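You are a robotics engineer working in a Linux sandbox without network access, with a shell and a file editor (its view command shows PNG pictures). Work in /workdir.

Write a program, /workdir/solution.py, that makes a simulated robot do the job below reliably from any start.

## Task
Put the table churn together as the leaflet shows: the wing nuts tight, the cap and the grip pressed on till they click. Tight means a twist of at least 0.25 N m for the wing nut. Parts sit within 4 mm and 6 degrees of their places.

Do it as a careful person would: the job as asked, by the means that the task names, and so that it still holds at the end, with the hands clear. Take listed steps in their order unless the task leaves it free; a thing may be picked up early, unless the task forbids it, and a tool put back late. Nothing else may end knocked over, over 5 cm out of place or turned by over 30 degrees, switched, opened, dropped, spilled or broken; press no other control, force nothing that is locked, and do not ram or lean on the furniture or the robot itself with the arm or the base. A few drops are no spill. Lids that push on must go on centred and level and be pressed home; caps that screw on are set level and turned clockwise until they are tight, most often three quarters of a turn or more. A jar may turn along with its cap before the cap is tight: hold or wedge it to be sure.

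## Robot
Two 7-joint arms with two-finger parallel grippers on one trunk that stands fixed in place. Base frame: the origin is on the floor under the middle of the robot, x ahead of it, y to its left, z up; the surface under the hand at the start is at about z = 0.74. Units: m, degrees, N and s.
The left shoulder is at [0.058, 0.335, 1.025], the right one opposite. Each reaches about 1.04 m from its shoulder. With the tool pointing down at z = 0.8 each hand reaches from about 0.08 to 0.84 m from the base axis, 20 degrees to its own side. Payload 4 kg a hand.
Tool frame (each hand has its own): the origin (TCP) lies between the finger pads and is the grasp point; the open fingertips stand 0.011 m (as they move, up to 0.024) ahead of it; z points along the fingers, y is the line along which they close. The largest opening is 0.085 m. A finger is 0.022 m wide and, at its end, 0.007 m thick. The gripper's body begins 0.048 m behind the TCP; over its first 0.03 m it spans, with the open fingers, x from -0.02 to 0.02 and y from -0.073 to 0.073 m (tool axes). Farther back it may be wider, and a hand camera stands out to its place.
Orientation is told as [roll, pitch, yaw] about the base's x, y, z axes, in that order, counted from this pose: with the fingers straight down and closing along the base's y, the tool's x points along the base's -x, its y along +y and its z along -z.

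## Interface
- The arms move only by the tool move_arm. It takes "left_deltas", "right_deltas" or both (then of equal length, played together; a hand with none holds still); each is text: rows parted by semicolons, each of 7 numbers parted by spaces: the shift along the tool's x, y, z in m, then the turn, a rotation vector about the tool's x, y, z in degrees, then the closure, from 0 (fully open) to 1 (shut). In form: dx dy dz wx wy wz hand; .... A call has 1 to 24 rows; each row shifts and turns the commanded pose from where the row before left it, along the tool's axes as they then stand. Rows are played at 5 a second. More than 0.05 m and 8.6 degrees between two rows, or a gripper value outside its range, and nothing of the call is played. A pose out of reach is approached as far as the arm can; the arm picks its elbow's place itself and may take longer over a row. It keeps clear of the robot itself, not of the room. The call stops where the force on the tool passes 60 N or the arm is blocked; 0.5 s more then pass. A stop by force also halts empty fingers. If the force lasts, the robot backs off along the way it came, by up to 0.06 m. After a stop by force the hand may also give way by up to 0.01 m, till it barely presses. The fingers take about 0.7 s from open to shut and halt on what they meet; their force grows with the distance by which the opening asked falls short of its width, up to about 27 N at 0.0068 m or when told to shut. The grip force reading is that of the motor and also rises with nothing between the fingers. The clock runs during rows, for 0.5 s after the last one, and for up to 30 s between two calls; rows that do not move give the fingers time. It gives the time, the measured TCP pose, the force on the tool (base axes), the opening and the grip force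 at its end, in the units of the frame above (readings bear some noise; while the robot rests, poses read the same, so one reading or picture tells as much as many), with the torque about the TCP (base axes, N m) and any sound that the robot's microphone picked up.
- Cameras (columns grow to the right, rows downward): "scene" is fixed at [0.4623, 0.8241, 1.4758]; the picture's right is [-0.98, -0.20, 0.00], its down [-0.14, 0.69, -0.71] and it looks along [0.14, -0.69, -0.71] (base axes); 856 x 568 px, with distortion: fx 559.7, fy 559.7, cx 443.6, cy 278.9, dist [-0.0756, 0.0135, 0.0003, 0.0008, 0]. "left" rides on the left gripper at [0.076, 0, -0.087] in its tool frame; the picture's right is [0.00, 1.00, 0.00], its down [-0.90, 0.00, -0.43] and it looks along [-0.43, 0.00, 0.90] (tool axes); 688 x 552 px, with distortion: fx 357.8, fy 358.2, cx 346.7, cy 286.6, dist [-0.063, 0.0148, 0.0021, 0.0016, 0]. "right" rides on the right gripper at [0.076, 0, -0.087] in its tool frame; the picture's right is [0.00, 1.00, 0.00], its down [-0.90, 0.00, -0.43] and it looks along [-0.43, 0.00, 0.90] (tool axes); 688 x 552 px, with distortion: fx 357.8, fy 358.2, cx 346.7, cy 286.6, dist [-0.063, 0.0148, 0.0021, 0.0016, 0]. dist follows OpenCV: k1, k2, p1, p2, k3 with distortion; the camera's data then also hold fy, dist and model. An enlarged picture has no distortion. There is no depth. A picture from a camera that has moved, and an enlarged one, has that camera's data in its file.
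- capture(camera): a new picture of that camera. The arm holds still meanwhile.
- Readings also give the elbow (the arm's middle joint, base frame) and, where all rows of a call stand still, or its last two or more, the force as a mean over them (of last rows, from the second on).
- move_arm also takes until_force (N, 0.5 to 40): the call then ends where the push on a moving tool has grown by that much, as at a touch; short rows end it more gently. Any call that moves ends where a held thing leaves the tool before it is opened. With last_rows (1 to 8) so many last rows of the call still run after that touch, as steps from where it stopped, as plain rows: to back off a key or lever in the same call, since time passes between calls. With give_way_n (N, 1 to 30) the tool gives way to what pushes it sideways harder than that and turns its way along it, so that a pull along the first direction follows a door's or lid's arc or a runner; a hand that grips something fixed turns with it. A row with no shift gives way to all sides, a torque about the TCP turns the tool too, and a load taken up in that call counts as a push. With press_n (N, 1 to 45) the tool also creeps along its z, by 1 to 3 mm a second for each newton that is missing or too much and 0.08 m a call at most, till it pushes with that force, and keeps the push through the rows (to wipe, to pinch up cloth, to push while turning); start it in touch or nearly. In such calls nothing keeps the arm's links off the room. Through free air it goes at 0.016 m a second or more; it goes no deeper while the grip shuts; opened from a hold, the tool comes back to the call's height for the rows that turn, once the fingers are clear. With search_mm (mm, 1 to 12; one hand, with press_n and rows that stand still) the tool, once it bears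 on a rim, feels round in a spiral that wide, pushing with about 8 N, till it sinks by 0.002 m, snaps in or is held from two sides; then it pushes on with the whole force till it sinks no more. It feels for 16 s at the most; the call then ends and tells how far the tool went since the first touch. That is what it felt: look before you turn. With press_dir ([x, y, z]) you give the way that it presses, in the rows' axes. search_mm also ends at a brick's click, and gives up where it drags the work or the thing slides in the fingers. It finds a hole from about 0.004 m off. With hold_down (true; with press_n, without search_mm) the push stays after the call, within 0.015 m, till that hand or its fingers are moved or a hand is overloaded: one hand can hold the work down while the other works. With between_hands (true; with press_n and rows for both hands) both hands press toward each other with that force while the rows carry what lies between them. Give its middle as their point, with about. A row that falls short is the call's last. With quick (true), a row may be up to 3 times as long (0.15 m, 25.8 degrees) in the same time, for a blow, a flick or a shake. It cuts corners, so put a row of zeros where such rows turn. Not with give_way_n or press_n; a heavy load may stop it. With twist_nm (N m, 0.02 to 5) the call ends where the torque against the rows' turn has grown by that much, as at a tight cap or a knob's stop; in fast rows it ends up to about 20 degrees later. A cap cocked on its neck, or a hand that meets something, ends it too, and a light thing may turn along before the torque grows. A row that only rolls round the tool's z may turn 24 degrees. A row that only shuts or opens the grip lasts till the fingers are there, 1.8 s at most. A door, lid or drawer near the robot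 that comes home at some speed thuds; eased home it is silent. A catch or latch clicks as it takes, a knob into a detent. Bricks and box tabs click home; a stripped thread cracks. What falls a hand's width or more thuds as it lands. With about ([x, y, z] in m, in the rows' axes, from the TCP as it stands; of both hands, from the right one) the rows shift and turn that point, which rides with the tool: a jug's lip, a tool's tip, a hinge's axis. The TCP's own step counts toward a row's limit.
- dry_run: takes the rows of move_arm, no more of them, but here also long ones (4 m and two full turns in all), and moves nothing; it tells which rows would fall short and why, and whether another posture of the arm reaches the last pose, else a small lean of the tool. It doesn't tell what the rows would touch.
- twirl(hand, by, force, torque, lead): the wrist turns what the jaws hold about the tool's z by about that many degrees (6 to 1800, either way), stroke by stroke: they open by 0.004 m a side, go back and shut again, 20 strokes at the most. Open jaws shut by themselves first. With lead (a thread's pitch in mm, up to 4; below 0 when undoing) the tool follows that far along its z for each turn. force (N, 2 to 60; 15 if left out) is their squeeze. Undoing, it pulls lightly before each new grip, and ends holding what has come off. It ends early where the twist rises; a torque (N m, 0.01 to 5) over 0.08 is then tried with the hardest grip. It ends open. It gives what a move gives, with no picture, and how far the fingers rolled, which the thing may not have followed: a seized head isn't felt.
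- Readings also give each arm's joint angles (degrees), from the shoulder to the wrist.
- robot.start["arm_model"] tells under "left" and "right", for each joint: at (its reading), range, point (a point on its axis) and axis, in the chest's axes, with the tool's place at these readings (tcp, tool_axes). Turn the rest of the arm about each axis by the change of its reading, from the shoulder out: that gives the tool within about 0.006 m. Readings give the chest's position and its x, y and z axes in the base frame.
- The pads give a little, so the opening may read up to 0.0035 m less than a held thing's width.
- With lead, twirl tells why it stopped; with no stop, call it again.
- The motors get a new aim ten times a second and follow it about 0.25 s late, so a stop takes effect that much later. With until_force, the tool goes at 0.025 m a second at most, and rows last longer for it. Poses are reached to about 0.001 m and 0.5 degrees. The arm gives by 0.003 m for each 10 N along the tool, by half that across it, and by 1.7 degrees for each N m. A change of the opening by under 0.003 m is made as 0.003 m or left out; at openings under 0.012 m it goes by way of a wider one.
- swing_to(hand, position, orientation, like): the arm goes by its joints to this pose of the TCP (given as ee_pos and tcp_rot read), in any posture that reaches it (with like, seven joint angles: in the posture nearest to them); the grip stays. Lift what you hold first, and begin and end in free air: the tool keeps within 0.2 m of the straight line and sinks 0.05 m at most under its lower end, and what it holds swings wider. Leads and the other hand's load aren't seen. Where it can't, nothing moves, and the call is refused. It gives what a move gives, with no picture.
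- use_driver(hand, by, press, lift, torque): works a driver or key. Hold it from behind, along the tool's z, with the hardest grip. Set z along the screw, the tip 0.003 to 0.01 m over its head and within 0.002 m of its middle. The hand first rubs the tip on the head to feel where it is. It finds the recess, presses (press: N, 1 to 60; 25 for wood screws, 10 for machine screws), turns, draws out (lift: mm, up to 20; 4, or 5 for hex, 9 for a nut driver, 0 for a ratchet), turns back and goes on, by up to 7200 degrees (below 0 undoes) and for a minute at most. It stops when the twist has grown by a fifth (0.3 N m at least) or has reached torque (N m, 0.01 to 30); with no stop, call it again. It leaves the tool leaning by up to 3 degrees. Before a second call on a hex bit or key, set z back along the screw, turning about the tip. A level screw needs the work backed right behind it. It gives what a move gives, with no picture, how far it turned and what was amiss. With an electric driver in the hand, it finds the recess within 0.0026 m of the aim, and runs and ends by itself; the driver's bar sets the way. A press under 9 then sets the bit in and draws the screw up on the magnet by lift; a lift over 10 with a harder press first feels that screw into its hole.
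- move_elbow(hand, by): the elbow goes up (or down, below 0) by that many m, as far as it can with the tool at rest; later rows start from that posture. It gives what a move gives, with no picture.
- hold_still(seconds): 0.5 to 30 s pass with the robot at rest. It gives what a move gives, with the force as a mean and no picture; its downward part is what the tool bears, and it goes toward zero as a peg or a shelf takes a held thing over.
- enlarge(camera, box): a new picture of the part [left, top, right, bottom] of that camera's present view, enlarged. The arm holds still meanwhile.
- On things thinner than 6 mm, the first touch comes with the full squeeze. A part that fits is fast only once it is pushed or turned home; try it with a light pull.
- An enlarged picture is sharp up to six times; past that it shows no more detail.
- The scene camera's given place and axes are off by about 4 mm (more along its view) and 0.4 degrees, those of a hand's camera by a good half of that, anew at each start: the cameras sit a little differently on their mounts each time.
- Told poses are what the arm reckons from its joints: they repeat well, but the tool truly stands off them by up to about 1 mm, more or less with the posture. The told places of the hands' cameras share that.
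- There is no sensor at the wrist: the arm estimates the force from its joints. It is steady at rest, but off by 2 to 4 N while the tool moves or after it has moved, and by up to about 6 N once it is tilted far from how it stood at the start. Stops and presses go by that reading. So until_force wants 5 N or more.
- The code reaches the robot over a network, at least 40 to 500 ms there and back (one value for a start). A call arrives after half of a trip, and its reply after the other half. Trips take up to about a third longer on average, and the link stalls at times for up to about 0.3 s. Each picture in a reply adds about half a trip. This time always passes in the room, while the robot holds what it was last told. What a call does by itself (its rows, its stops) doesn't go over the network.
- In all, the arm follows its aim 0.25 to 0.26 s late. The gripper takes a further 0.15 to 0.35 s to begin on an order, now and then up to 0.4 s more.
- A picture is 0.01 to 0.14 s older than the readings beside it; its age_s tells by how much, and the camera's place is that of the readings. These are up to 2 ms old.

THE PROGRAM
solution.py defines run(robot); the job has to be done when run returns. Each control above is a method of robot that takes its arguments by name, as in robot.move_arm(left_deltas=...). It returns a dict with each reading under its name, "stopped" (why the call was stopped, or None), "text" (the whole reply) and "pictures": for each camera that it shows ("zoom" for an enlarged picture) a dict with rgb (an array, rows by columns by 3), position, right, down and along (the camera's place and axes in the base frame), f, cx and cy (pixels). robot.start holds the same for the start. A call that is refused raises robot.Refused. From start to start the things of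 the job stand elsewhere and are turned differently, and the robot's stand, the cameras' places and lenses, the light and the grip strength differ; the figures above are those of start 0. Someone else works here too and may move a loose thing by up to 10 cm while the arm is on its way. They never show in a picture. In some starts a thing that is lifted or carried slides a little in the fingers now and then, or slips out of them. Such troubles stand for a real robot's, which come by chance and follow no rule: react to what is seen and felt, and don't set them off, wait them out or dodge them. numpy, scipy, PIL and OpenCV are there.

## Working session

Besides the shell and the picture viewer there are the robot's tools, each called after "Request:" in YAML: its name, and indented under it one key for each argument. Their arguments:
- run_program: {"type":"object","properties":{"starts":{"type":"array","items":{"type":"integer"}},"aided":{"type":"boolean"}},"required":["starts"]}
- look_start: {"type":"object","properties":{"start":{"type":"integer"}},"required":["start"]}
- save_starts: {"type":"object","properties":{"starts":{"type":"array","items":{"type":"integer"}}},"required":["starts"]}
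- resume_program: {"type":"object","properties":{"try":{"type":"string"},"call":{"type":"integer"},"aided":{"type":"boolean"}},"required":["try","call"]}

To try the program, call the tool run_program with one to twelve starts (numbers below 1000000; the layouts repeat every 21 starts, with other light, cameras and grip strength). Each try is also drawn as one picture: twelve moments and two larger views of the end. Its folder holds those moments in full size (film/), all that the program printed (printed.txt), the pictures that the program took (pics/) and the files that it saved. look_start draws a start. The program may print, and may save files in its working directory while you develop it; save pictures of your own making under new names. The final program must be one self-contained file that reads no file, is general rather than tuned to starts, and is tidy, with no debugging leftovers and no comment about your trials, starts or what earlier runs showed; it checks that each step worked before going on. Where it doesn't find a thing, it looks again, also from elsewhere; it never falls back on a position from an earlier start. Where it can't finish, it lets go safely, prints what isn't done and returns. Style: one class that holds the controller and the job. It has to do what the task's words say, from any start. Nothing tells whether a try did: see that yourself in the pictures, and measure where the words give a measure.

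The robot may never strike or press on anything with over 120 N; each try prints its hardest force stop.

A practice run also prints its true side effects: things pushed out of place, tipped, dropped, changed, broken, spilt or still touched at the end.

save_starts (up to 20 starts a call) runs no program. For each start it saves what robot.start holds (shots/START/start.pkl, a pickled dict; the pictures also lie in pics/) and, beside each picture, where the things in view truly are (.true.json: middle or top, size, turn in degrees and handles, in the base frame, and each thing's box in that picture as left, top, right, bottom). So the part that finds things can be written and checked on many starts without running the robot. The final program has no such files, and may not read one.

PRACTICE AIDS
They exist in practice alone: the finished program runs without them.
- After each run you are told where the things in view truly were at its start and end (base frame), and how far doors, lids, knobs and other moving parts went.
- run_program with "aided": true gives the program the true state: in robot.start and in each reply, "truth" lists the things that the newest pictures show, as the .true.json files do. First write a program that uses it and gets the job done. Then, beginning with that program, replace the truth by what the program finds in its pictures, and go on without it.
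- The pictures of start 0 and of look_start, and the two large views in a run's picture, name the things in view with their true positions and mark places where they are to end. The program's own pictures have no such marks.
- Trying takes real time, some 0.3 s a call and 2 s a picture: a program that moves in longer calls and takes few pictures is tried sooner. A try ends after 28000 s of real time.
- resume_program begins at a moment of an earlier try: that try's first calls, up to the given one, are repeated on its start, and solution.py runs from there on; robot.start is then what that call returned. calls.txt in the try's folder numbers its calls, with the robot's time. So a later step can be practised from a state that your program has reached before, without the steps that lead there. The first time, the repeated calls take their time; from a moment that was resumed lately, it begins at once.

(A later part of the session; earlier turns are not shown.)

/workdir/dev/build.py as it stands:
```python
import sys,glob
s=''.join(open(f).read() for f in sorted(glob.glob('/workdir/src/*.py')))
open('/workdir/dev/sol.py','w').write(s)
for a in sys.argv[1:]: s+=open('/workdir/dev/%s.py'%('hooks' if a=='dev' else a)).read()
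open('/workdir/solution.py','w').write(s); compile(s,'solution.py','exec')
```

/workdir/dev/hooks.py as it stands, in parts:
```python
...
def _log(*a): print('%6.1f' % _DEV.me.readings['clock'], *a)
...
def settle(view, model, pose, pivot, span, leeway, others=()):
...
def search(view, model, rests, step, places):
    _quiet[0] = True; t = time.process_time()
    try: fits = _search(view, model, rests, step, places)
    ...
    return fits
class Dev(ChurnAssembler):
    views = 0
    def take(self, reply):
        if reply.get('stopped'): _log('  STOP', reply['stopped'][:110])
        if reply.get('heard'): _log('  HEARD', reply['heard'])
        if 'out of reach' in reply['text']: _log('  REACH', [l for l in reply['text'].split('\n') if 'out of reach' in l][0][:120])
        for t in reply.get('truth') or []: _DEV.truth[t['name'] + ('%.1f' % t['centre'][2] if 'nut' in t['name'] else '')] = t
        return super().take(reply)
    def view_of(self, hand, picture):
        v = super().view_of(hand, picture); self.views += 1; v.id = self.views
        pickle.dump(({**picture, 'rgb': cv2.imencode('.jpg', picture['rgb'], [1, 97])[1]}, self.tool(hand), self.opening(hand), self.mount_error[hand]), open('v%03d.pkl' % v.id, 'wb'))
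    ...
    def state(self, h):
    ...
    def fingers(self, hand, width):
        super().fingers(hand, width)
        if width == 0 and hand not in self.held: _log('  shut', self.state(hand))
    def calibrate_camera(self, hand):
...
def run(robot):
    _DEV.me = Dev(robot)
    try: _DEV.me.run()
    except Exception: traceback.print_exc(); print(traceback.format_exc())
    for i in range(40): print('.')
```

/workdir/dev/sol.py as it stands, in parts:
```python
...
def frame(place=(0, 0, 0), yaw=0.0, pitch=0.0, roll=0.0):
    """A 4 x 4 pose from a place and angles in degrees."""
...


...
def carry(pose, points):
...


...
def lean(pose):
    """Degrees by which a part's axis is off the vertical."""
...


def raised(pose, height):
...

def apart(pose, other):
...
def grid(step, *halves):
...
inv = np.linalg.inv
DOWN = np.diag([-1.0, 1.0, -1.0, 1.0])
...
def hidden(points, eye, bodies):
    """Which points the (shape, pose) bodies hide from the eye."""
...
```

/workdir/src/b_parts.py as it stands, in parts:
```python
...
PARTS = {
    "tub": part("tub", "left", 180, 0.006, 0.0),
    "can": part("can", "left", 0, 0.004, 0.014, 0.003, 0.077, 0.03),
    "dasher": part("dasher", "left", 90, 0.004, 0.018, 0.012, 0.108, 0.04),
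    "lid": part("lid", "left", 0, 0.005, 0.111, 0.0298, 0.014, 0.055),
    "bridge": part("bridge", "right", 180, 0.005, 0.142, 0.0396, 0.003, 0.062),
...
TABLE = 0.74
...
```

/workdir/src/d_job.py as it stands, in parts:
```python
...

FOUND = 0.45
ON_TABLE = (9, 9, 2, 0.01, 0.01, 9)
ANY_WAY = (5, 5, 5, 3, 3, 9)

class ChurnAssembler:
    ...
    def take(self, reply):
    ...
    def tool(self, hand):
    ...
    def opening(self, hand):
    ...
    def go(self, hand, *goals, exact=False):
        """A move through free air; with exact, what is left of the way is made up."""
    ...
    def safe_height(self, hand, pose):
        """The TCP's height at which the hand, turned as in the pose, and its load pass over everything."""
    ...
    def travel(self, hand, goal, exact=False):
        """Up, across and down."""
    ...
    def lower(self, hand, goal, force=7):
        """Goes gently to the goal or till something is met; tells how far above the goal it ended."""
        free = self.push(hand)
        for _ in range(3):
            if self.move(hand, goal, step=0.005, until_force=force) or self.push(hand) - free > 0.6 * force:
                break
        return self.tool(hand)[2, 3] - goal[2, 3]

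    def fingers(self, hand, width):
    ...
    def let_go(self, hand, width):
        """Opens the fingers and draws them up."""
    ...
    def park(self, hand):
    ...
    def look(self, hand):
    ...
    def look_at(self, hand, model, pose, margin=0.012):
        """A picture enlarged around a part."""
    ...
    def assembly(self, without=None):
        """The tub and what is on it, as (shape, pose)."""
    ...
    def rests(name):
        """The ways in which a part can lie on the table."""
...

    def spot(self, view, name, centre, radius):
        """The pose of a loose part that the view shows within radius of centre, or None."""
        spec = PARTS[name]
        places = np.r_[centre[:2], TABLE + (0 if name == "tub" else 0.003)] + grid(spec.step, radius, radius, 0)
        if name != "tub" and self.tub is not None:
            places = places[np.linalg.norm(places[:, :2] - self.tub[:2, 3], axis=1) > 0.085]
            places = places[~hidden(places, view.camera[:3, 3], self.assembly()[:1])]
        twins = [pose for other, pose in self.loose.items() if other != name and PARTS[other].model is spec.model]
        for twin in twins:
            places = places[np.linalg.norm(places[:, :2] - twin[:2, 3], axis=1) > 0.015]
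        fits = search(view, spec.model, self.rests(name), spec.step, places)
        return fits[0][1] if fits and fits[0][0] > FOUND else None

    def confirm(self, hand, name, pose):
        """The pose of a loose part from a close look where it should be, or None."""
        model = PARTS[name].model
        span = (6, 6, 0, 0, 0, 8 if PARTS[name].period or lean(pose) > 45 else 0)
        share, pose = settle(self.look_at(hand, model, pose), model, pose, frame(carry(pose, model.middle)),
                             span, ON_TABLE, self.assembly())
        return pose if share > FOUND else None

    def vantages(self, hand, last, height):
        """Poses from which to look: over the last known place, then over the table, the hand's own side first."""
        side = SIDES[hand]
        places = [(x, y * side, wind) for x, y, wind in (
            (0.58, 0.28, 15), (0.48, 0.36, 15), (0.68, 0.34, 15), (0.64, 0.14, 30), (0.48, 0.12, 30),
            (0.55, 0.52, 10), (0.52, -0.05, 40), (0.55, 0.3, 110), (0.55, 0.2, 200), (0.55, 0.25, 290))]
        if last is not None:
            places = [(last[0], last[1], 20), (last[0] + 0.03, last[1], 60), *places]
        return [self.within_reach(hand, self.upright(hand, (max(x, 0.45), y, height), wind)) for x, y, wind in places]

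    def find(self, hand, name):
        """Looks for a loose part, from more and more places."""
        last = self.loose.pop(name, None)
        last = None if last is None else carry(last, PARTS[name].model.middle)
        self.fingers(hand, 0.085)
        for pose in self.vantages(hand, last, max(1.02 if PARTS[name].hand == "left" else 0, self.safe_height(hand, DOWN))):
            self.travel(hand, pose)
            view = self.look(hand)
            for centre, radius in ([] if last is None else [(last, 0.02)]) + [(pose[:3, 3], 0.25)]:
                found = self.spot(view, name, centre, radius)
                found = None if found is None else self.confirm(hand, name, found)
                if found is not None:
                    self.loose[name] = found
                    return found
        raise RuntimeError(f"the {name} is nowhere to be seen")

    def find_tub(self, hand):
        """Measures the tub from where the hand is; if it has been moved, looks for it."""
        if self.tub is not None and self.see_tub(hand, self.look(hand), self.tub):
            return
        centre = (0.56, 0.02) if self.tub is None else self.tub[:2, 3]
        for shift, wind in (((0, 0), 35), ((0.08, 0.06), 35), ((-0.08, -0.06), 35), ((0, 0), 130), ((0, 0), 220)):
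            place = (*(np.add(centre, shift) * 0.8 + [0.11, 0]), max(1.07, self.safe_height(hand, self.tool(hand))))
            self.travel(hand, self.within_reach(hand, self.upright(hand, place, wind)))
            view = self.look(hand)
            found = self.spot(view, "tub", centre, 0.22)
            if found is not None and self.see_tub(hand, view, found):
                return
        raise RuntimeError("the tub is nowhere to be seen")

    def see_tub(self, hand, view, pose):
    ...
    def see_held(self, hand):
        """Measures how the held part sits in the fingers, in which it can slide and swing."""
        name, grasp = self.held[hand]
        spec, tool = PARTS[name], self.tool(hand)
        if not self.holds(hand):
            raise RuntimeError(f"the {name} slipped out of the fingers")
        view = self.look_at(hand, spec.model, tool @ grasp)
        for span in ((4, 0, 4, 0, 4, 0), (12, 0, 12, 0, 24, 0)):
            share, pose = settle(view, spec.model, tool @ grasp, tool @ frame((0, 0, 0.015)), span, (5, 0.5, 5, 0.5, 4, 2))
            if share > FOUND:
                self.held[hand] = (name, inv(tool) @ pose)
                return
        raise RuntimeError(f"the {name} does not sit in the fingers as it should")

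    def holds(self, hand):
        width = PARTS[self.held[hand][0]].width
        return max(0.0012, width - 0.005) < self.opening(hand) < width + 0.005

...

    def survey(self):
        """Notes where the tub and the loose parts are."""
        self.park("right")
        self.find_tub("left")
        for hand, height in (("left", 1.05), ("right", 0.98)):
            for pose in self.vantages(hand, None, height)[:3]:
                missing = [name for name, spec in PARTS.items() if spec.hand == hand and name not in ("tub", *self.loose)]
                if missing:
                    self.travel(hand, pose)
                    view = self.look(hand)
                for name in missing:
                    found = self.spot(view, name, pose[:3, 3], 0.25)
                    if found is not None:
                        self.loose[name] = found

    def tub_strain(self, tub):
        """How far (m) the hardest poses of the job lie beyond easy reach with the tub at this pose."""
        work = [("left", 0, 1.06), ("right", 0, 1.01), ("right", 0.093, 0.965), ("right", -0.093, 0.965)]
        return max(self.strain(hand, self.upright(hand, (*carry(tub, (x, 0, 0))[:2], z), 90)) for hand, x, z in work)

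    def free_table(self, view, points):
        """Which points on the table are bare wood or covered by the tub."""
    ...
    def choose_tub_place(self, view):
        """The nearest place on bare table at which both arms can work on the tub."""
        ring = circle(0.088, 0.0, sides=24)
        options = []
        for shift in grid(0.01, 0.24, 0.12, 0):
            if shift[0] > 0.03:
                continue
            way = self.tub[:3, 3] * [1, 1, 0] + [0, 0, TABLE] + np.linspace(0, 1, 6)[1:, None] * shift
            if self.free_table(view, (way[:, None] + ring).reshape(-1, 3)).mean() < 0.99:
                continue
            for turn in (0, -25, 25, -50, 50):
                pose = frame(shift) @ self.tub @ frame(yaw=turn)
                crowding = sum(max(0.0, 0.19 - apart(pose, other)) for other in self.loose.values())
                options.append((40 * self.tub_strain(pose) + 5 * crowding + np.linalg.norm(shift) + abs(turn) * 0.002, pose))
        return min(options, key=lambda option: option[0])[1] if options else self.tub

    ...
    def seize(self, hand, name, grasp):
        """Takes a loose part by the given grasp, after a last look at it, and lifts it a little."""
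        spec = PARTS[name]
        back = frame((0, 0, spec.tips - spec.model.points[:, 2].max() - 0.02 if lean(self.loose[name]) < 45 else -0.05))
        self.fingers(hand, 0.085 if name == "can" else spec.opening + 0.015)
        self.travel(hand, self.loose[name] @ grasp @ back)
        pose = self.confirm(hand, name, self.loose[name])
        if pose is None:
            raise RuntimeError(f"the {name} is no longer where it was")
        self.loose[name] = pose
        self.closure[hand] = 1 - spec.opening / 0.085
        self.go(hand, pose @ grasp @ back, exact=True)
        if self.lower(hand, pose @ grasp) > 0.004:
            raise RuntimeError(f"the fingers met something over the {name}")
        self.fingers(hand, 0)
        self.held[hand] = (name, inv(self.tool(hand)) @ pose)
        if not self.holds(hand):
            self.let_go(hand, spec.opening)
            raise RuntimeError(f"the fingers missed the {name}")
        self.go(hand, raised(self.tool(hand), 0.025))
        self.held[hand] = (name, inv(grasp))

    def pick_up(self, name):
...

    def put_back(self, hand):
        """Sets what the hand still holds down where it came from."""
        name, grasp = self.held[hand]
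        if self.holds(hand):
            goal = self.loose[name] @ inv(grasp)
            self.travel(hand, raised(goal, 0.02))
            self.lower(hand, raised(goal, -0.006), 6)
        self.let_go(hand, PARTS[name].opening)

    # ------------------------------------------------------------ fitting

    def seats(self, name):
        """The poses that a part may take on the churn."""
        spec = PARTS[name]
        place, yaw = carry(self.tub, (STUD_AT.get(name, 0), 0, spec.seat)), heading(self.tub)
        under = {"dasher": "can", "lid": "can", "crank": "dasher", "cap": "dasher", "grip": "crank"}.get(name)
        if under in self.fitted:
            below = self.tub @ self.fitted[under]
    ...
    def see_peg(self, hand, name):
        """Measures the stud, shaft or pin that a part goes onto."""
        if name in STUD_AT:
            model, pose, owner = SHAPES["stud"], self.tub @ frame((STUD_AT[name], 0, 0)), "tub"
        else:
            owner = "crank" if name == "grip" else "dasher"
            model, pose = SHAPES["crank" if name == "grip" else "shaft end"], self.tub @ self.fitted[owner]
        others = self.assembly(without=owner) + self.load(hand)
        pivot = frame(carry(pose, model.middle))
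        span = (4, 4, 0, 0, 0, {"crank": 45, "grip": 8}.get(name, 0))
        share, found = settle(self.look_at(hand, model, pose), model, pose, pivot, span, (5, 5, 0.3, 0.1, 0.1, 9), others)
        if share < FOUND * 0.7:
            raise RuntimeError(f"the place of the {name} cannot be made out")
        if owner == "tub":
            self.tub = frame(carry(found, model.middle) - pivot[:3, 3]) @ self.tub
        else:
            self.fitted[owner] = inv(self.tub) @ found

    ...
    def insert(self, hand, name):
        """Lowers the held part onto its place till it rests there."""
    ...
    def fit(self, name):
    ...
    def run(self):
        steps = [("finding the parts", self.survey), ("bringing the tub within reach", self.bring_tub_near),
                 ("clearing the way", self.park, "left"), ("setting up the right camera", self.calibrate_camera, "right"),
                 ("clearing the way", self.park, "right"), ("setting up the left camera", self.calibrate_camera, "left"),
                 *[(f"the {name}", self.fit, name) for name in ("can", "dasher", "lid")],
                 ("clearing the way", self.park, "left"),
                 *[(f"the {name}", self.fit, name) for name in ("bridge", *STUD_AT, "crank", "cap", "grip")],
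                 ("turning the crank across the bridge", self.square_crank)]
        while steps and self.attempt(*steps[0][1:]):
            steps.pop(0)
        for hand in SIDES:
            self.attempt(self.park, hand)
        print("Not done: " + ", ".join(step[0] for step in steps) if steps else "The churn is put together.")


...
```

```bash
cd /workdir; python3 - <<'EOF'
p='src/d_job.py'; s=open(p).read()
def rep(a,b,cnt=1):
    global s
    assert a in s, a
    s=s.replace(a,b,cnt)
def cut(a,b,new):
    global s
    i=s.index(a); j=s.index(b,i); s=s[:i]+new+s[j:]
cut('    def spot(self','    def vantages','''    def spot(self, view, name, centre, radius):
        """(support, pose) of the likeliest places of a loose part within radius of centre."""
        spec = PARTS[name]
        places = np.r_[centre[:2], TABLE + (0 if name == "tub" else 0.003)] + grid(spec.step, radius, radius, 0)
        if name != "tub":
            places = places[np.linalg.norm(places[:, :2] - self.tub[:2, 3], axis=1) > 0.085]
            places = places[~hidden(places, view.camera[:3, 3], self.assembly()[:1])]
        twins = [pose for other, pose in self.loose.items() if other != name and PARTS[other].model is spec.model]
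        for twin in twins:
            places = places[np.linalg.norm(places[:, :2] - twin[:2, 3], axis=1) > 0.018]
        return search(view, spec.model, self.rests(name), spec.step, places) if len(places) else []

    def confirm(self, hand, name, pose):
        """The pose of a loose part from a close look where it should be, or None."""
        model = PARTS[name].model
        view, middle = self.look_at(hand, model, pose), carry(pose, model.middle)
        span = (6, 6, 0, 0, 0, 8 if PARTS[name].period or lean(pose) > 45 else 0)
        fits = [settle(view, model, pose, frame(middle), span, ON_TABLE, self.assembly())]
        if fits[0][0] < 0.65:
            fits += self.spot(view, name, middle, 0.012)
        share, pose = max(fits, key=lambda fit: fit[0])
        return pose if share > FOUND else None

''')
cut('    def find(self','    def find_tub','''    def find(self, hand, name):
        """Looks for a loose part, from more and more places."""
        last = self.loose.pop(name, None)
        last = None if last is None else carry(last, PARTS[name].model.middle)
        self.fingers(hand, 0.085)
        for pose in self.vantages(hand, last, max(1.03 if PARTS[name].hand == "left" else 0, self.safe_height(hand, DOWN))):
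            self.travel(hand, pose)
            view = self.look(hand)
            for centre, radius, least in ([] if last is None else [(last, 0.02, FOUND)]) + [(pose[:3, 3], 0.25, HINTED)]:
                for share, guess in self.spot(view, name, centre, radius)[:2]:
                    found = self.confirm(hand, name, guess) if share > least else None
                    if found is not None:
                        self.loose[name] = found
                        self.note_neighbours(view, name)
                        return found
        raise RuntimeError(f"the {name} is nowhere to be seen")

    def note_neighbours(self, view, name):
        """Notes where the other loose parts around this one lie."""
        for other, spec in PARTS.items():
            if spec.hand == PARTS[name].hand and other not in ("tub", name, *self.fitted):
                known = [(carry(self.loose[other], spec.model.middle), 0.01)] if other in self.loose else []
                for centre, radius in known + [(self.loose[name][:3, 3], 0.22)]:
                    fits = self.spot(view, other, centre, radius)
                    if fits and fits[0][0] > FOUND:
                        self.loose[other] = fits[0][1]
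                        break

''')
rep('''            found = self.spot(view, "tub", centre, 0.22)
            if found is not None and self.see_tub(hand, view, found):
                return
''','''            if any(self.see_tub(hand, view, found) for _, found in self.spot(view, "tub", centre, 0.22)[:1]):
                return
''')
cut('        view = self.look_at(hand, spec.model, tool @ grasp)','    def holds','''        view, pivot = self.look_at(hand, spec.model, tool @ grasp), tool @ frame((0, 0, 0.015))
        leeway = (5, 0.5, 5, 2 if name == "can" else 0.5, 4, 2)
        share, pose = settle(view, spec.model, tool @ grasp, pivot, (4, 0, 4, 0, 4, 0), leeway)
        if share < 0.6:
            wide = settle(view, spec.model, tool @ grasp, pivot, (12, 0, 12, 0, 24, 0), leeway)
            share, pose = wide if wide[0] > share + 0.05 else (share, pose)
        if share < HINTED:
            raise RuntimeError(f"the {name} does not sit in the fingers as it should")
        self.held[hand] = (name, inv(tool) @ pose)

''')
cut('    def survey','    def tub_strain','')
rep('''            for turn in (0, -25, 25, -50, 50):
                pose = frame(shift) @ self.tub @ frame(yaw=turn)
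                crowding = sum(max(0.0, 0.19 - apart(pose, other)) for other in self.loose.values())
                options.append((40 * self.tub_strain(pose) + 5 * crowding + np.linalg.norm(shift) + abs(turn) * 0.002, pose))
''','''            crowding = 1 - self.free_table(view, way[-1] + np.vstack([ring * 1.25, ring * 1.5])).mean()
            for turn in (0, -25, 25, -50, 50):
                pose = frame(shift) @ self.tub @ frame(yaw=turn)
                options.append((40 * self.tub_strain(pose) + crowding + np.linalg.norm(shift) + abs(turn) * 0.002, pose))
''')
rep('''        for _ in range(3):
            if self.tub_strain(self.tub) < 0.004:
''','''        self.park("right")
        self.find_tub("left")
        for _ in range(3):
            if self.tub_strain(self.tub) < 0.004:
''')
rep('''        self.go(hand, raised(self.tool(hand), 0.025))
        self.held[hand] = (name, inv(grasp))
''','')
rep('''"""Takes a loose part by the given grasp, after a last look at it, and lifts it a little."""''','''"""Takes a loose part by the given grasp, after a last look at it."""''')
rep('''        self.held[hand] = (name, inv(self.tool(hand)) @ pose)
        if not self.holds(hand):''','''        self.held[hand] = (name, inv(grasp))
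        if not self.holds(hand):''')
cut('    def put_back','    # ------------------------------------------------------------ fitting','''    def put_back(self, hand):
        """Sets what the hand still holds down where it came from, and draws the hand up."""
        name, grasp = self.held[hand]
        self.fingers(hand, 0)
        if self.opening(hand) < 0.0012:
            self.let_go(hand, 0)
            return
        goal = self.loose[name] @ inv(grasp)
        if apart(goal, self.tool(hand)) > 0.01:
            self.travel(hand, raised(goal, 0.04))
        self.lower(hand, raised(goal, -0.006), 6)
        self.let_go(hand, PARTS[name].opening)

''')
rep('''[("finding the parts", self.survey), ("bringing''','''[("bringing''')
rep('FOUND = 0.45\n','FOUND = 0.45\nHINTED = 0.28\n')
rep("share < FOUND * 0.7","share < HINTED",9)
open(p,'w').write(s)

p='dev/hooks.py'; s=open(p).read()
rep('''        return super().take(reply)
''','''        r = super().take(reply)
        if 'left the tool' in (reply.get('stopped') or ''):
            h = 'left' if '(left' in reply['stopped'] else 'right'
            _log('  SLIP', self.held.get(h, '?')[0], 'since shut %.1f' % (self.readings['clock'] - self.shut_at), self.state(h), 'grip', self.readings[h + '_finger_force'])
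            key = self.held.get(h, ' ?')[0].split()[-1]
            for t in reply.get('truth') or []:
                if t['name'].endswith(key): _log('  TRUE', t['name'], t['centre'], t['yaw'], t['tilt'])
        return r
''')
rep("    views = 0\n","    views = 0; shut_at = 0\n")
rep("        if width == 0 and hand not in self.held: _log('  shut', self.state(hand))","        if width == 0 and hand not in self.held: self.shut_at = self.readings['clock']; _log('  shut', self.state(hand))")
rep("    for i in range(40): print('.')","    for i in range(400): print('.')")
open(p,'w').write(s)
EOF
python3 dev/build.py dev; python3 -c "import sys;sys.path.insert(0,'dev');import sol"
```

```text
(no output)
```

Request:
run_program:
  starts: [0,1,4,8]
  aided: true

```text
start 0: the program ran to its end; ended at 559 s after 330 calls; force stops 0; side effects: none; picture: runs/020_start0/film.png
truly, at the start (base frame, m): churn tub middle [0.628, 0.126, 0.825], turned 102.0 degrees; cream can middle [0.701, 0.454, 0.796], turned -94.0 degrees; dasher middle [0.62, 0.364, 0.826], turned -74.0 degrees; can lid middle [0.557, 0.467, 0.757], turned -94.0 degrees; red bridge middle [0.604, -0.098, 0.751], turned 13.0 degrees; black crank middle [0.521, -0.215, 0.766], turned 134.0 degrees; wing nut middle [0.703, -0.147, 0.754], turned -7.0 degrees; wing nut middle [0.718, -0.211, 0.754], turned 23.0 degrees; shaft cap middle [0.619, -0.188, 0.752], turned -96.0 degrees; wooden grip middle [0.636, -0.231, 0.767], turned -77.0 degrees; crank tray middle [0.62, -0.167, 0.747], turned -77.0 degrees
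truly, at the end (base frame, m): churn tub middle [0.52, 0.079, 0.825], turned 103.0 degrees; cream can middle [0.52, 0.079, 0.806], turned -19.0 degrees; dasher middle [0.52, 0.079, 0.84], turned -77.0 degrees; can lid middle [0.52, 0.079, 0.864], turned -100.0 degrees; red bridge middle [0.519, 0.079, 0.889], turned -77.0 degrees; black crank middle [0.521, -0.215, 0.766], turned 134.0 degrees; wing nut middle [0.499, 0.17, 0.906], turned -42.0 degrees; wing nut middle [0.718, -0.211, 0.754], turned 23.0 degrees; shaft cap middle [0.619, -0.188, 0.752], turned -96.0 degrees; wooden grip middle [0.636, -0.231, 0.767], turned -77.0 degrees; cream can tray middle [0.628, 0.414, 0.747], turned -94.0 degrees; crank tray middle [0.62, -0.167, 0.747], turned -77.0 degrees
h v80 nut 0.1s 0.19 [430.6  64.4 742.8] y109.4 l0.0 | 0.14 [441.   48.8 743.2] y99.5 l0.0
 510.5   search v81 nut 0.2s 0.23 [482.    0.2 743. ] y122.7 l0.0 | 0.19 [565.6   2.  743. ] y51.7 l0.0
Trouble: the first nut is nowhere to be seen
 519.9   search v82 nut 0.1s 0.19 [ 702.5 -207.5  743. ] y11.5 l0.0
 522.0   search v83 nut 0.0s 
 524.4   search v84 nut 0.2s 0.25 [877.8 -88.8 743. ] y36.7 l0.0 | 0.22 [843.8 -88.4 743. ] y112.4 l0.0
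 527.1   search v85 nut 0.4s 0.24 [876.7  94.2 743. ] y51.7 l0.0 | 0.24 [605.9  91.7 743. ] y112.7 l0.0
 529.6   search v86 nut 0.2s 0.22 [554.2   0.2 743. ] y73.8 l0.0 | 0.21 [441.6 112.  743. ] y61.2 l0.0
 533.4   search v87 nut 0.0s 
 538.1   search v88 nut 0.4s 0.27 [556.7 294.5 743. ] y160.0 l0.0 | 0.23 [436.1  82.3 743. ] y95.0 l0.0
 542.8   search v89 nut 0.1s 0.15 [ 703.9 -210.5  743. ] y24.8 l0.0
 546.0   search v90 nut 0.2s 0.29 [441.4  52.6 743. ] y107.9 l0.0 | 0.24 [574.2  10.1 743. ] y56.4 l0.0
 546.0   fit#55 v91 nut 0.10 [447.8  50.  743.2] y120.4 l0.0 moved [ 6.4 -2.6  0.2] [ 0.   0.  12.5]
 546.0   search v91 nut 0.1s 0.19 [435.9  56.7 742.8] y103.2 l0.0 | 0.15 [443.4  49.7 742.6] y109.3 l0.0
 550.1   search v92 nut 0.2s 0.22 [534.5  -5.1 743. ] y173.6 l0.0 | 0.21 [563.4  -0.2 743. ] y49.6 l0.0
Trouble: the first nut is nowhere to be seen
 550.1   TRUE churn tub [0.52, 0.079, 0.825] 103.0 0 [0.74, 0.91]
 550.1   TRUE wing nut0.8 [0.718, -0.211, 0.754] 23.0 0 [0.744, 0.764]
 550.1   TRUE wing nut0.9 [0.499, 0.17, 0.906] -42.0 0 [0.896, 0.916]
 550.1 ===  park left real 593 cpu 51
 551.7 ===  park right real 594 cpu 51
Not done: the first nut, the second nut, the crank, the cap, the grip, turning the crank across the bridge
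.
.
.
.
.
.
.
.
.
.
.
.
.
.
.
.
.
.
.
.
.
.
.
.
.
.
.
.
.
.
.
.
.
.
.
.
.
.
.
.
.
.
.
.
.
.
.
.
.
.
.
.
.
.
.
.
.
.
.
.
.
.
.
.
.
.
.
.
.
.
.
.
.
.
.
.
.
.
.
.
.
.
.
.
.
.
.
.
.
.
.
.
.
.
.
.
.
.
.
.
.
.
.
.
.
.
.
.
.
.
.
.
.
.
.
.
.
.
.
.
.
.
.
.
.
.
.
.
.
.
.
.
.
.
.
.
.
.
.
.
.
.
.
.
.
.
.
.
.
.
.
.
.
.
.
.
.
.
.
.
.
.
.
.
.
.
.
.
.
.
.
.
.
.
.
.
.
.
.
.
.
.
.
.
.
.
.
.
.
.
.
.
.
.
.
.
.
.
.
.
.
.
.
.
.
.
.
.
.
.
.
.
.
.
.
.
.
.
.
.
.
.
.
.
.
.
.
.
.
.
.
.
.
.
.
.
.
.
.
.
.
.
.
.
.
.
.
.
.
.
.
.
.
.
.
.
.
.
.
.
.
.
.
.
.
.
.
.
.
.
.
.
.
.
.
.
.
.
.
.
.
.
.
.
.
.
.
.
.
.
.
.
.
.
.
.
.
.
.
.
.
.
.
.
.
.
.
.
.
.
.
.
.
.
.
.
.
.
.
.
.
.
.
.
.
.
.
.
.
.
.
.
.
.
.
.
.
.
.
.
.
.
.
.
.
.
.
.
.
.
.
.
.
.
.
.
.
.
.
.
.
.
.
.
.
.
.
.
.
.
.
.
.
.
.
.
.
.
.
.
.
.
.
.
.
.
.
.
.
.
.
.
.
.
.
.
.
.
.
.

start 1: the program ran to its end; ended at 624 s after 384 calls; force stops 0; side effects: none; picture: runs/020_start1/film.png
truly, at the start (base frame, m): churn tub middle [0.564, 0.096, 0.825], turned -174.0 degrees; cream can middle [0.615, 0.417, 0.796], turned -87.0 degrees; dasher middle [0.545, 0.318, 0.826], turned -67.0 degrees; can lid middle [0.47, 0.412, 0.757], turned -87.0 degrees; red bridge middle [0.536, -0.15, 0.751], turned 5.0 degrees; black crank middle [0.463, -0.292, 0.766], turned 31.0 degrees; wing nut middle [0.626, -0.213, 0.754], turned -15.0 degrees; wing nut middle [0.632, -0.278, 0.754], turned 15.0 degrees; shaft cap middle [0.499, -0.215, 0.752], turned -162.0 degrees; wooden grip middle [0.547, -0.286, 0.767], turned -85.0 degrees; cream can tray middle [0.547, 0.368, 0.747], turned -87.0 degrees; crank tray middle [0.542, -0.22, 0.747], turned -85.0 degrees
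truly, at the end (base frame, m): churn tub middle [0.515, 0.052, 0.825], turned -174.0 degrees; cream can middle [0.514, 0.052, 0.806], turned -113.0 degrees; dasher middle [0.514, 0.053, 0.84], turned -84.0 degrees; can lid middle [0.515, 0.053, 0.864], turned -84.0 degrees; red bridge middle [0.516, 0.052, 0.889], turned 6.0 degrees; black crank middle [0.463, -0.292, 0.766], turned 31.0 degrees; wing nut middle [0.607, 0.062, 0.906], turned 27.0 degrees; wing nut middle [0.632, -0.278, 0.754], turned 15.0 degrees; shaft cap middle [0.499, -0.215, 0.752], turned -162.0 degrees; wooden grip middle [0.547, -0.286, 0.767], turned -85.0 degrees; cream can tray middle [0.547, 0.368, 0.747], turned -87.0 degrees; crank tray middle [0.542, -0.22, 0.747], turned -85.0 degrees
0.2s 0.19 [ 613.8 -286.9  743. ] y2.7 l0.0 | 0.16 [ 653.4 -281.   743. ] y11.2 l0.0
 589.1   search v90 nut 0.5s 0.25 [ 826.6 -147.9  743. ] y40.4 l0.0 | 0.19 [ 824.5 -155.8  743. ] y54.8 l0.0
 592.0   search v91 nut 0.4s 0.26 [597.8  72.3 743. ] y75.2 l0.0 | 0.26 [ 890.3 -161.4  743. ] y148.7 l0.0
 594.4   search v92 nut 0.2s 0.26 [582.3  -3.4 743. ] y63.3 l0.0 | 0.25 [482.4 -34.2 743. ] y136.8 l0.0
 598.2   search v93 nut 0.2s 0.14 [ 625.8 -293.8  743. ] y41.4 l0.0 | 0.08 [ 654.2 -277.7  743. ] y14.2 l0.0
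 603.0   search v94 nut 0.3s 0.24 [490.2 165.8 743. ] y100.6 l0.0 | 0.24 [658.2 120.6 743. ] y86.5 l0.0
 607.2   search v95 nut 0.2s 0.20 [ 649.8 -282.7  743. ] y142.1 l0.0 | 0.19 [ 622.3 -264.2  743. ] y149.6 l0.0
 610.5   search v96 nut 0.3s 0.29 [431.1  28.6 743. ] y110.9 l0.0 | 0.20 [545.5 -36.4 743. ] y35.9 l0.0
 610.5   fit#61 v97 nut 0.14 [431.1  28.1 743.2] y111.9 l0.0 moved [ 0.  -0.5  0.2] [0. 0. 1.]
 610.5   search v97 nut 0.1s 0.23 [430.9  26.8 742.4] y111.5 l0.0
 614.8   search v98 nut 0.3s 0.36 [562.7 -22.6 743.1] y61.8 l0.0 | 0.27 [450.  -10.4 743. ] y127.4 l0.0
 614.8   fit#62 v99 nut 0.27 [562.6 -21.9 742.5] y60.7 l0.0 moved [-0.1  0.7 -0.5] [-0.   0.  -1.1]
 614.8   search v99 nut 0.1s 0.21 [562.6 -24.8 742.8] y61.3 l0.0
Trouble: the first nut is nowhere to be seen
 614.8   TRUE churn tub [0.515, 0.052, 0.825] -174.0 0 [0.74, 0.91]
 614.8   TRUE wing nut0.8 [0.632, -0.278, 0.754] 15.0 0 [0.744, 0.764]
 614.8   TRUE wing nut0.9 [0.607, 0.062, 0.906] 27.0 0 [0.896, 0.916]
 614.8 ===  park left real 720 cpu 54
 616.8 ===  park right real 721 cpu 54
Not done: the first nut, the second nut, the crank, the cap, the grip, turning the crank across the bridge
.
.
.
.
.
.
.
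.
.
.
.
.
.
.
.
.
.
.
.
.
.
.
.
.
.
.
.
.
.
.
.
.
.
.
.
.
.
.
.
.
.
.
.
.
.
.
.
.
.
.
.
.
.
.
.
.
.
.
.
.
.
.
.
.
.
.
.
.
.
.
.
.
.
.
.
.
.
.
.
.
.
.
.
.
.
.
.
.
.
.
.
.
.
.
.
.
.
.
.
.
.
.
.
.
.
.
.
.
.
.
.
.
.
.
.
.
.
.
.
.
.
.
.
.
.
.
.
.
.
.
.
.
.
.
.
.
.
.
.
.
.
.
.
.
.
.
.
.
.
.
.
.
.
.
.
.
.
.
.
.
.
.
.
.
.
.
.
.
.
.
.
.
.
.
.
.
.
.
.
.
.
.
.
.
.
.
.
.
.
.
.
.
.
.
.
.
.
.
.
.
.
.
.
.
.
.
.
.
.
.
.
.
.
.
.
.
.
.
.
.
.
.
.
.
.
.
.
.
.
.
.
.
.
.
.
.
.
.
.
.
.
.
.
.
.
.
.
.
.
.
.
.
.
.
.
.
.
.
.
.
.
.
.
.
.
.
.
.
.
.
.
.
.
.
.
.
.
.
.
.
.
.
.
.
.
.
.
.
.
.
.
.
.
.
.
.
.
.
.
.
.
.
.
.
.
.
.
.
.
.
.
.
.
.
.
.
.
.
.
.
.
.
.
.
.
.
.
.
.
.
.
.
.
.
.
.
.
.
.
.
.
.
.
.
.
.
.
.
.
.
.
.
.
.
.
.
.
.
.
.
.
.
.
.
.
.
.
.
.
.
.
.
.
.
.
.
.
.
.
.
.
.
.
.
.
.
.
.
.
.
.
.
.
.
.
.
.
.
.
.

start 4: the program ran to its end; ended at 735 s after 475 calls; force stops 0; side effects: none; picture: runs/020_start4/film.png
truly, at the start (base frame, m): churn tub middle [0.42, -0.063, 0.825], turned -45.0 degrees; cream can middle [0.614, 0.262, 0.796], turned -87.0 degrees; dasher middle [0.544, 0.163, 0.826], turned -67.0 degrees; can lid middle [0.482, 0.28, 0.757], turned -172.0 degrees; red bridge middle [0.594, -0.308, 0.751], turned -17.0 degrees; black crank middle [0.48, -0.358, 0.766], turned 53.0 degrees; wing nut middle [0.655, -0.4, 0.754], turned -37.0 degrees; wing nut middle [0.636, -0.463, 0.754], turned -7.0 degrees; shaft cap middle [0.552, -0.395, 0.752], turned -171.0 degrees; wooden grip middle [0.555, -0.438, 0.767], turned -107.0 degrees; crank tray middle [0.574, -0.375, 0.747], turned -107.0 degrees; cream can tray middle [0.547, 0.213, 0.747], turned -87.0 degrees
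truly, at the end (base frame, m): churn tub middle [0.421, -0.068, 0.825], turned -52.0 degrees; cream can middle [0.421, -0.068, 0.806], turned -142.0 degrees; dasher middle [0.422, -0.068, 0.84], turned 31.0 degrees; can lid middle [0.421, -0.068, 0.864], turned -164.0 degrees; red bridge middle [0.421, -0.067, 0.889], turned -52.0 degrees; black crank middle [0.402, -0.084, 0.918], turned -142.0 degrees; wing nut middle [0.364, 0.005, 0.906], turned -41.0 degrees; wing nut middle [0.478, -0.142, 0.906], turned 122.0 degrees; shaft cap middle [0.422, -0.068, 0.92], turned -48.0 degrees; wooden grip middle [0.379, -0.102, 0.934], turned -19.0 degrees; crank tray middle [0.574, -0.375, 0.747], turned -107.0 degrees; cream can tray middle [0.546, 0.214, 0.747], turned -87.0 degrees
22.3 l0.5 F [-0.4 -1.2 17.7] Mz 0.16 o 24.8 J [3, 40, -66, 92, 38, 73, 80]
 699.0   HEARD snap
 700.0   play tcp [391.  -24.  951.7] y-22.3 l0.4 F [ 0.  -0.9 18.2] Mz 0.08 o 24.8 J [3, 40, -66, 92, 38, 73, 80]
 705.9   fit#80 v90 tub 0.71 [422.4 -68.5 739.7] y127.8 l0.0 moved [ 0.2  0.1 -0.3] [ 0.  -0.   0.1]
 705.9   fit#81 v91 grip 0.86 [390.6 -23.7 912. ] y11.0 l0.6 moved [0.  1.1 1.4] [-0.2 -0.6  3.2]
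 705.9   TRUE churn tub [0.421, -0.068, 0.825] -52.0 0 [0.74, 0.91]
 705.9   TRUE wooden grip [0.389, -0.024, 0.934] -110.0 0 [0.911, 0.957]
 705.9 ===  square_crank real 971 cpu 42
 714.8   lower from [-0.   0.2 39.8] to [-0.   0.1  0.1] tcp [390.1 -23.4 955.6] y-86.6 l0.2 F [0.1 1.5 2.4] Mz 0.14 o 43.6 J [11, 32, -50, 92, 26, 67, 26]
 716.6   shut tcp [390.1 -23.4 955.8] y-86.6 l0.2 F [0.1 1.3 4.9] Mz 0.14 o 24.8 J [11, 32, -50, 92, 26, 67, 26]
 720.8   play tcp [ 379.1 -102.2  955.9] y3.2 l0.3 F [-0.3  2.   3.8] Mz -0.14 o 24.8 J [-12, 40, -79, 102, 41, 73, 106]
 725.7   fit#82 v92 tub 0.80 [422.4 -68.1 740. ] y127.7 l0.0 moved [ 0.3 -0.3  0.4] [ 0.  -0.  -0.1]
 725.7   fit#83 v93 crank 0.81 [423.8 -67.7 895.6] y-141.9 l0.1 moved [-0.3 -0.2 -0.4] [-0.1 -0.1  0.4]
 728.2   fit#84 v94 tub 0.80 [422.4 -68.3 739.9] y127.8 l0.0 moved [-0.1  0.1 -0.1] [ 0.  -0.   0.1]
 728.2   fit#85 v95 cap 0.78 [423.6 -67.8 911.8] y121.7 l0.2 moved [-0.6  0.6  0.1] [-0.2 -0.1  5.6]
 730.8   fit#86 v96 tub 0.65 [422.6 -68.2 740.1] y127.8 l0.0 moved [-0.1 -0.2  0.2] [ 0.  -0.   0.1]
 730.8   fit#87 v97 grip 0.90 [ 380.5 -101.9  911.9] y104.4 l0.8 moved [ 0.3 -0.5 -0.6] [-0.4 -0.6  3.5]
 730.8 ===  park left real 1004 cpu 44
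 732.5 ===  park right real 1004 cpu 44
The churn is put together.
.
.
.
.
.
.
.
.
.
.
.
.
.
.
.
.
.
.
.
.
.
.
.
.
.
.
.
.
.
.
.
.
.
.
.
.
.
.
.
.
.
.
.
.
.
.
.
.
.
.
.
.
.
.
.
.
.
.
.
.
.
.
.
.
.
.
.
.
.
.
.
.
.
.
.
.
.
.
.
.
.
.
.
.
.
.
.
.
.
.
.
.
.
.
.
.
.
.
.
.
.
.
.
.
.
.
.
.
.
.
.
.
.
.
.
.
.
.
.
.
.
.
.
.
.
.
.
.
.
.
.
.
.
.
.
.
.
.
.
.
.
.
.
.
.
.
.
.
.
.
.
.
.
.
.
.
.
.
.
.
.
.
.
.
.
.
.
.
.
.
.
.
.
.
.
.
.
.
.
.
.
.
.
.
.
.
.
.
.
.
.
.
.
.
.
.
.
.
.
.
.
.
.
.
.
.
.
.
.
.
.
.
.
.
.
.
.
.
.
.
.
.
.
.
.
.
.
.
.
.
.
.
.
.
.
.
.
.
.
.
.
.
.
.
.
.
.
.
.
.
.
.
.
.
.
.
.
.
.
.
.
.
.
.
.
.
.
.
.
.
.
.
.
.
.
.
.
.
.
.
.
.
.
.
.
.
.
.
.
.
.
.
.
.
.
.
.
.
.
.
.
.
.
.
.
.
.
.
.
.
.
.
.
.
.
.
.
.
.
.
.
.
.
.
.
.
.
.
.
.
.
.
.
.
.
.
.
.
.
.
.
.
.
.
.
.
.
.
.
.
.
.
.
.
.
.
.
.
.
.
.
.
.
.
.
.
.
.
.
.
.
.
.
.
.
.
.
.
.
.
.
.
.
.
.
.
.
.
.
.
.
.
.
.
.
.
.
.
.
.

start 8: the program ran to its end; ended at 708 s after 425 calls; force stops 0; side effects: none; picture: runs/020_start8/film.png
truly, at the start (base frame, m): churn tub middle [0.602, 0.129, 0.825], turned 116.0 degrees; cream can middle [0.625, 0.467, 0.796], turned -91.0 degrees; dasher middle [0.548, 0.374, 0.826], turned -71.0 degrees; can lid middle [0.48, 0.473, 0.757], turned -91.0 degrees; red bridge middle [0.53, -0.105, 0.751], turned 3.0 degrees; black crank middle [0.455, -0.216, 0.766], turned 16.0 degrees; wing nut middle [0.618, -0.171, 0.754], turned -17.0 degrees; wing nut middle [0.621, -0.237, 0.754], turned 13.0 degrees; shaft cap middle [0.547, -0.182, 0.752], turned 98.0 degrees; wooden grip middle [0.548, -0.237, 0.756], turned -2.0 degrees; crank tray middle [0.533, -0.175, 0.747], turned -87.0 degrees
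truly, at the end (base frame, m): churn tub middle [0.545, 0.094, 0.825], turned 113.0 degrees; cream can middle [0.545, 0.094, 0.806], turned -11.0 degrees; dasher middle [0.544, 0.094, 0.84], turned -67.0 degrees; can lid middle [0.545, 0.094, 0.864], turned -96.0 degrees; red bridge middle [0.544, 0.095, 0.889], turned -67.0 degrees; black crank middle [0.455, -0.216, 0.766], turned 16.0 degrees; wing nut middle [0.581, 0.008, 0.907], turned 36.0 degrees; wing nut middle [0.508, 0.179, 0.906], turned 141.0 degrees; shaft cap middle [0.547, -0.182, 0.752], turned 98.0 degrees; wooden grip middle [0.551, -0.238, 0.757], turned -13.0 degrees; cream can tray middle [0.554, 0.424, 0.747], turned -91.0 degrees; crank tray middle [0.533, -0.175, 0.747], turned -87.0 degrees
t 0.5s 0.39 [791.9 110.3 743. ] y49.6 l0.0 | 0.25 [744.   57.9 743. ] y103.1 l0.0
 673.1   fit#73 v105 nut 0.34 [794.4 108.5 741.3] y60.5 l0.0 moved [ 2.5 -1.8 -1.7] [-0.  -0.  10.9]
 673.1   search v105 nut 0.1s 0.29 [792.9 111.7 742.5] y50.4 l0.0
 676.8   search v106 nut 0.4s 0.29 [471.5 125.2 742.9] y60.8 l0.0 | 0.23 [482.4  23.9 743. ] y123.6 l0.0
 676.8   fit#74 v107 nut 0.18 [471.5 125.9 742. ] y59.5 l0.0 moved [-0.   0.7 -0.9] [-0.   0.  -1.3]
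 676.8   search v107 nut 0.0s 0.22 [472.  131.3 742.7] y65.5 l0.0
 681.0   search v108 nut 0.3s 0.27 [ 548.1 -468.5  743. ] y98.5 l0.0 | 0.23 [ 727.4 -328.5  743. ] y97.3 l0.0
 685.9   search v109 nut 0.7s 0.28 [751.3 -34.2 743. ] y12.5 l0.0 | 0.25 [727.3 -84.2 743. ] y138.9 l0.0
 690.9   search v110 nut 0.4s 0.30 [ 551.6 -451.   743. ] y112.5 l0.0 | 0.24 [ 553.5 -426.1  743. ] y100.8 l0.0
 690.9   fit#75 v111 nut 0.22 [ 551.9 -449.8  743.3] y112.1 l0.0 moved [0.2 1.2 0.2] [-0.   0.  -0.4]
 690.9   search v111 nut 0.1s 0.20 [ 551.7 -449.8  743. ] y87.7 l0.0 | 0.19 [ 551.3 -441.9  742.5] y91.1 l0.0
 694.7   search v112 nut 0.4s 0.22 [564.1   0.8 743. ] y30.3 l0.0 | 0.21 [ 557.8 -422.2  743. ] y97.4 l0.0
 698.6   search v113 nut 0.4s 0.27 [ 715.9 -317.8  743. ] y96.8 l0.0 | 0.27 [488.1  -5.3 743. ] y112.4 l0.0
Trouble: the second nut is nowhere to be seen
 698.6   TRUE churn tub [0.545, 0.094, 0.825] 113.0 0 [0.74, 0.91]
 698.6   TRUE wing nut0.8 [0.619, -0.169, 0.754] -17.0 0 [0.744, 0.764]
 698.6   TRUE wing nut0.9 [0.508, 0.179, 0.906] 141.0 0 [0.896, 0.916]
 698.6 ===  park left real 828 cpu 64
 700.2 ===  park right real 829 cpu 64
Not done: the second nut, the crank, the cap, the grip, turning the crank across the bridge
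.
.
.
.
.
.
.
.
.
.
.
.
.
.
.
.
.
.
.
.
.
.
.
.
.
.
.
.
.
.
.
.
.
.
.
.
.
.
.
.
.
.
.
.
.
.
.
.
.
.
.
.
.
.
.
.
.
.
.
.
.
.
.
.
.
.
.
.
.
.
.
.
.
.
.
.
.
.
.
.
.
.
.
.
.
.
.
.
.
.
.
.
.
.
.
.
.
.
.
.
.
.
.
.
.
.
.
.
.
.
.
.
.
.
.
.
.
.
.
.
.
.
.
.
.
.
.
.
.
.
.
.
.
.
.
.
.
.
.
.
.
.
.
.
.
.
.
.
.
.
.
.
.
.
.
.
.
.
.
.
.
.
.
.
.
.
.
.
.
.
.
.
.
.
.
.
.
.
.
.
.
.
.
.
.
.
.
.
.
.
.
.
.
.
.
.
.
.
.
.
.
.
.
.
.
.
.
.
.
.
.
.
.
.
.
.
.
.
.
.
.
.
.
.
.
.
.
.
.
.
.
.
.
.
.
.
.
.
.
.
.
.
.
.
.
.
.
.
.
.
.
.
.
.
.
.
.
.
.
.
.
.
.
.
.
.
.
.
.
.
.
.
.
.
.
.
.
.
.
.
.
.
.
.
.
.
.
.
.
.
.
.
.
.
.
.
.
.
.
.
.
.
.
.
.
.
.
.
.
.
.
.
.
.
.
.
.
.
.
.
.
.
.
.
.
.
.
.
.
.
.
.
.
.
.
.
.
.
.
.
.
.
.
.
.
.
.
.
.
.
.
.
.
.
.
.
.
.
.
.
.
.
.
.
.
.
.
.
.
.
.
.
.
.
.
.
.
.
.
.
.
.
.
.
.
.
.
.
.
.
.
.
.
.
.
.
.
.
.
.
```

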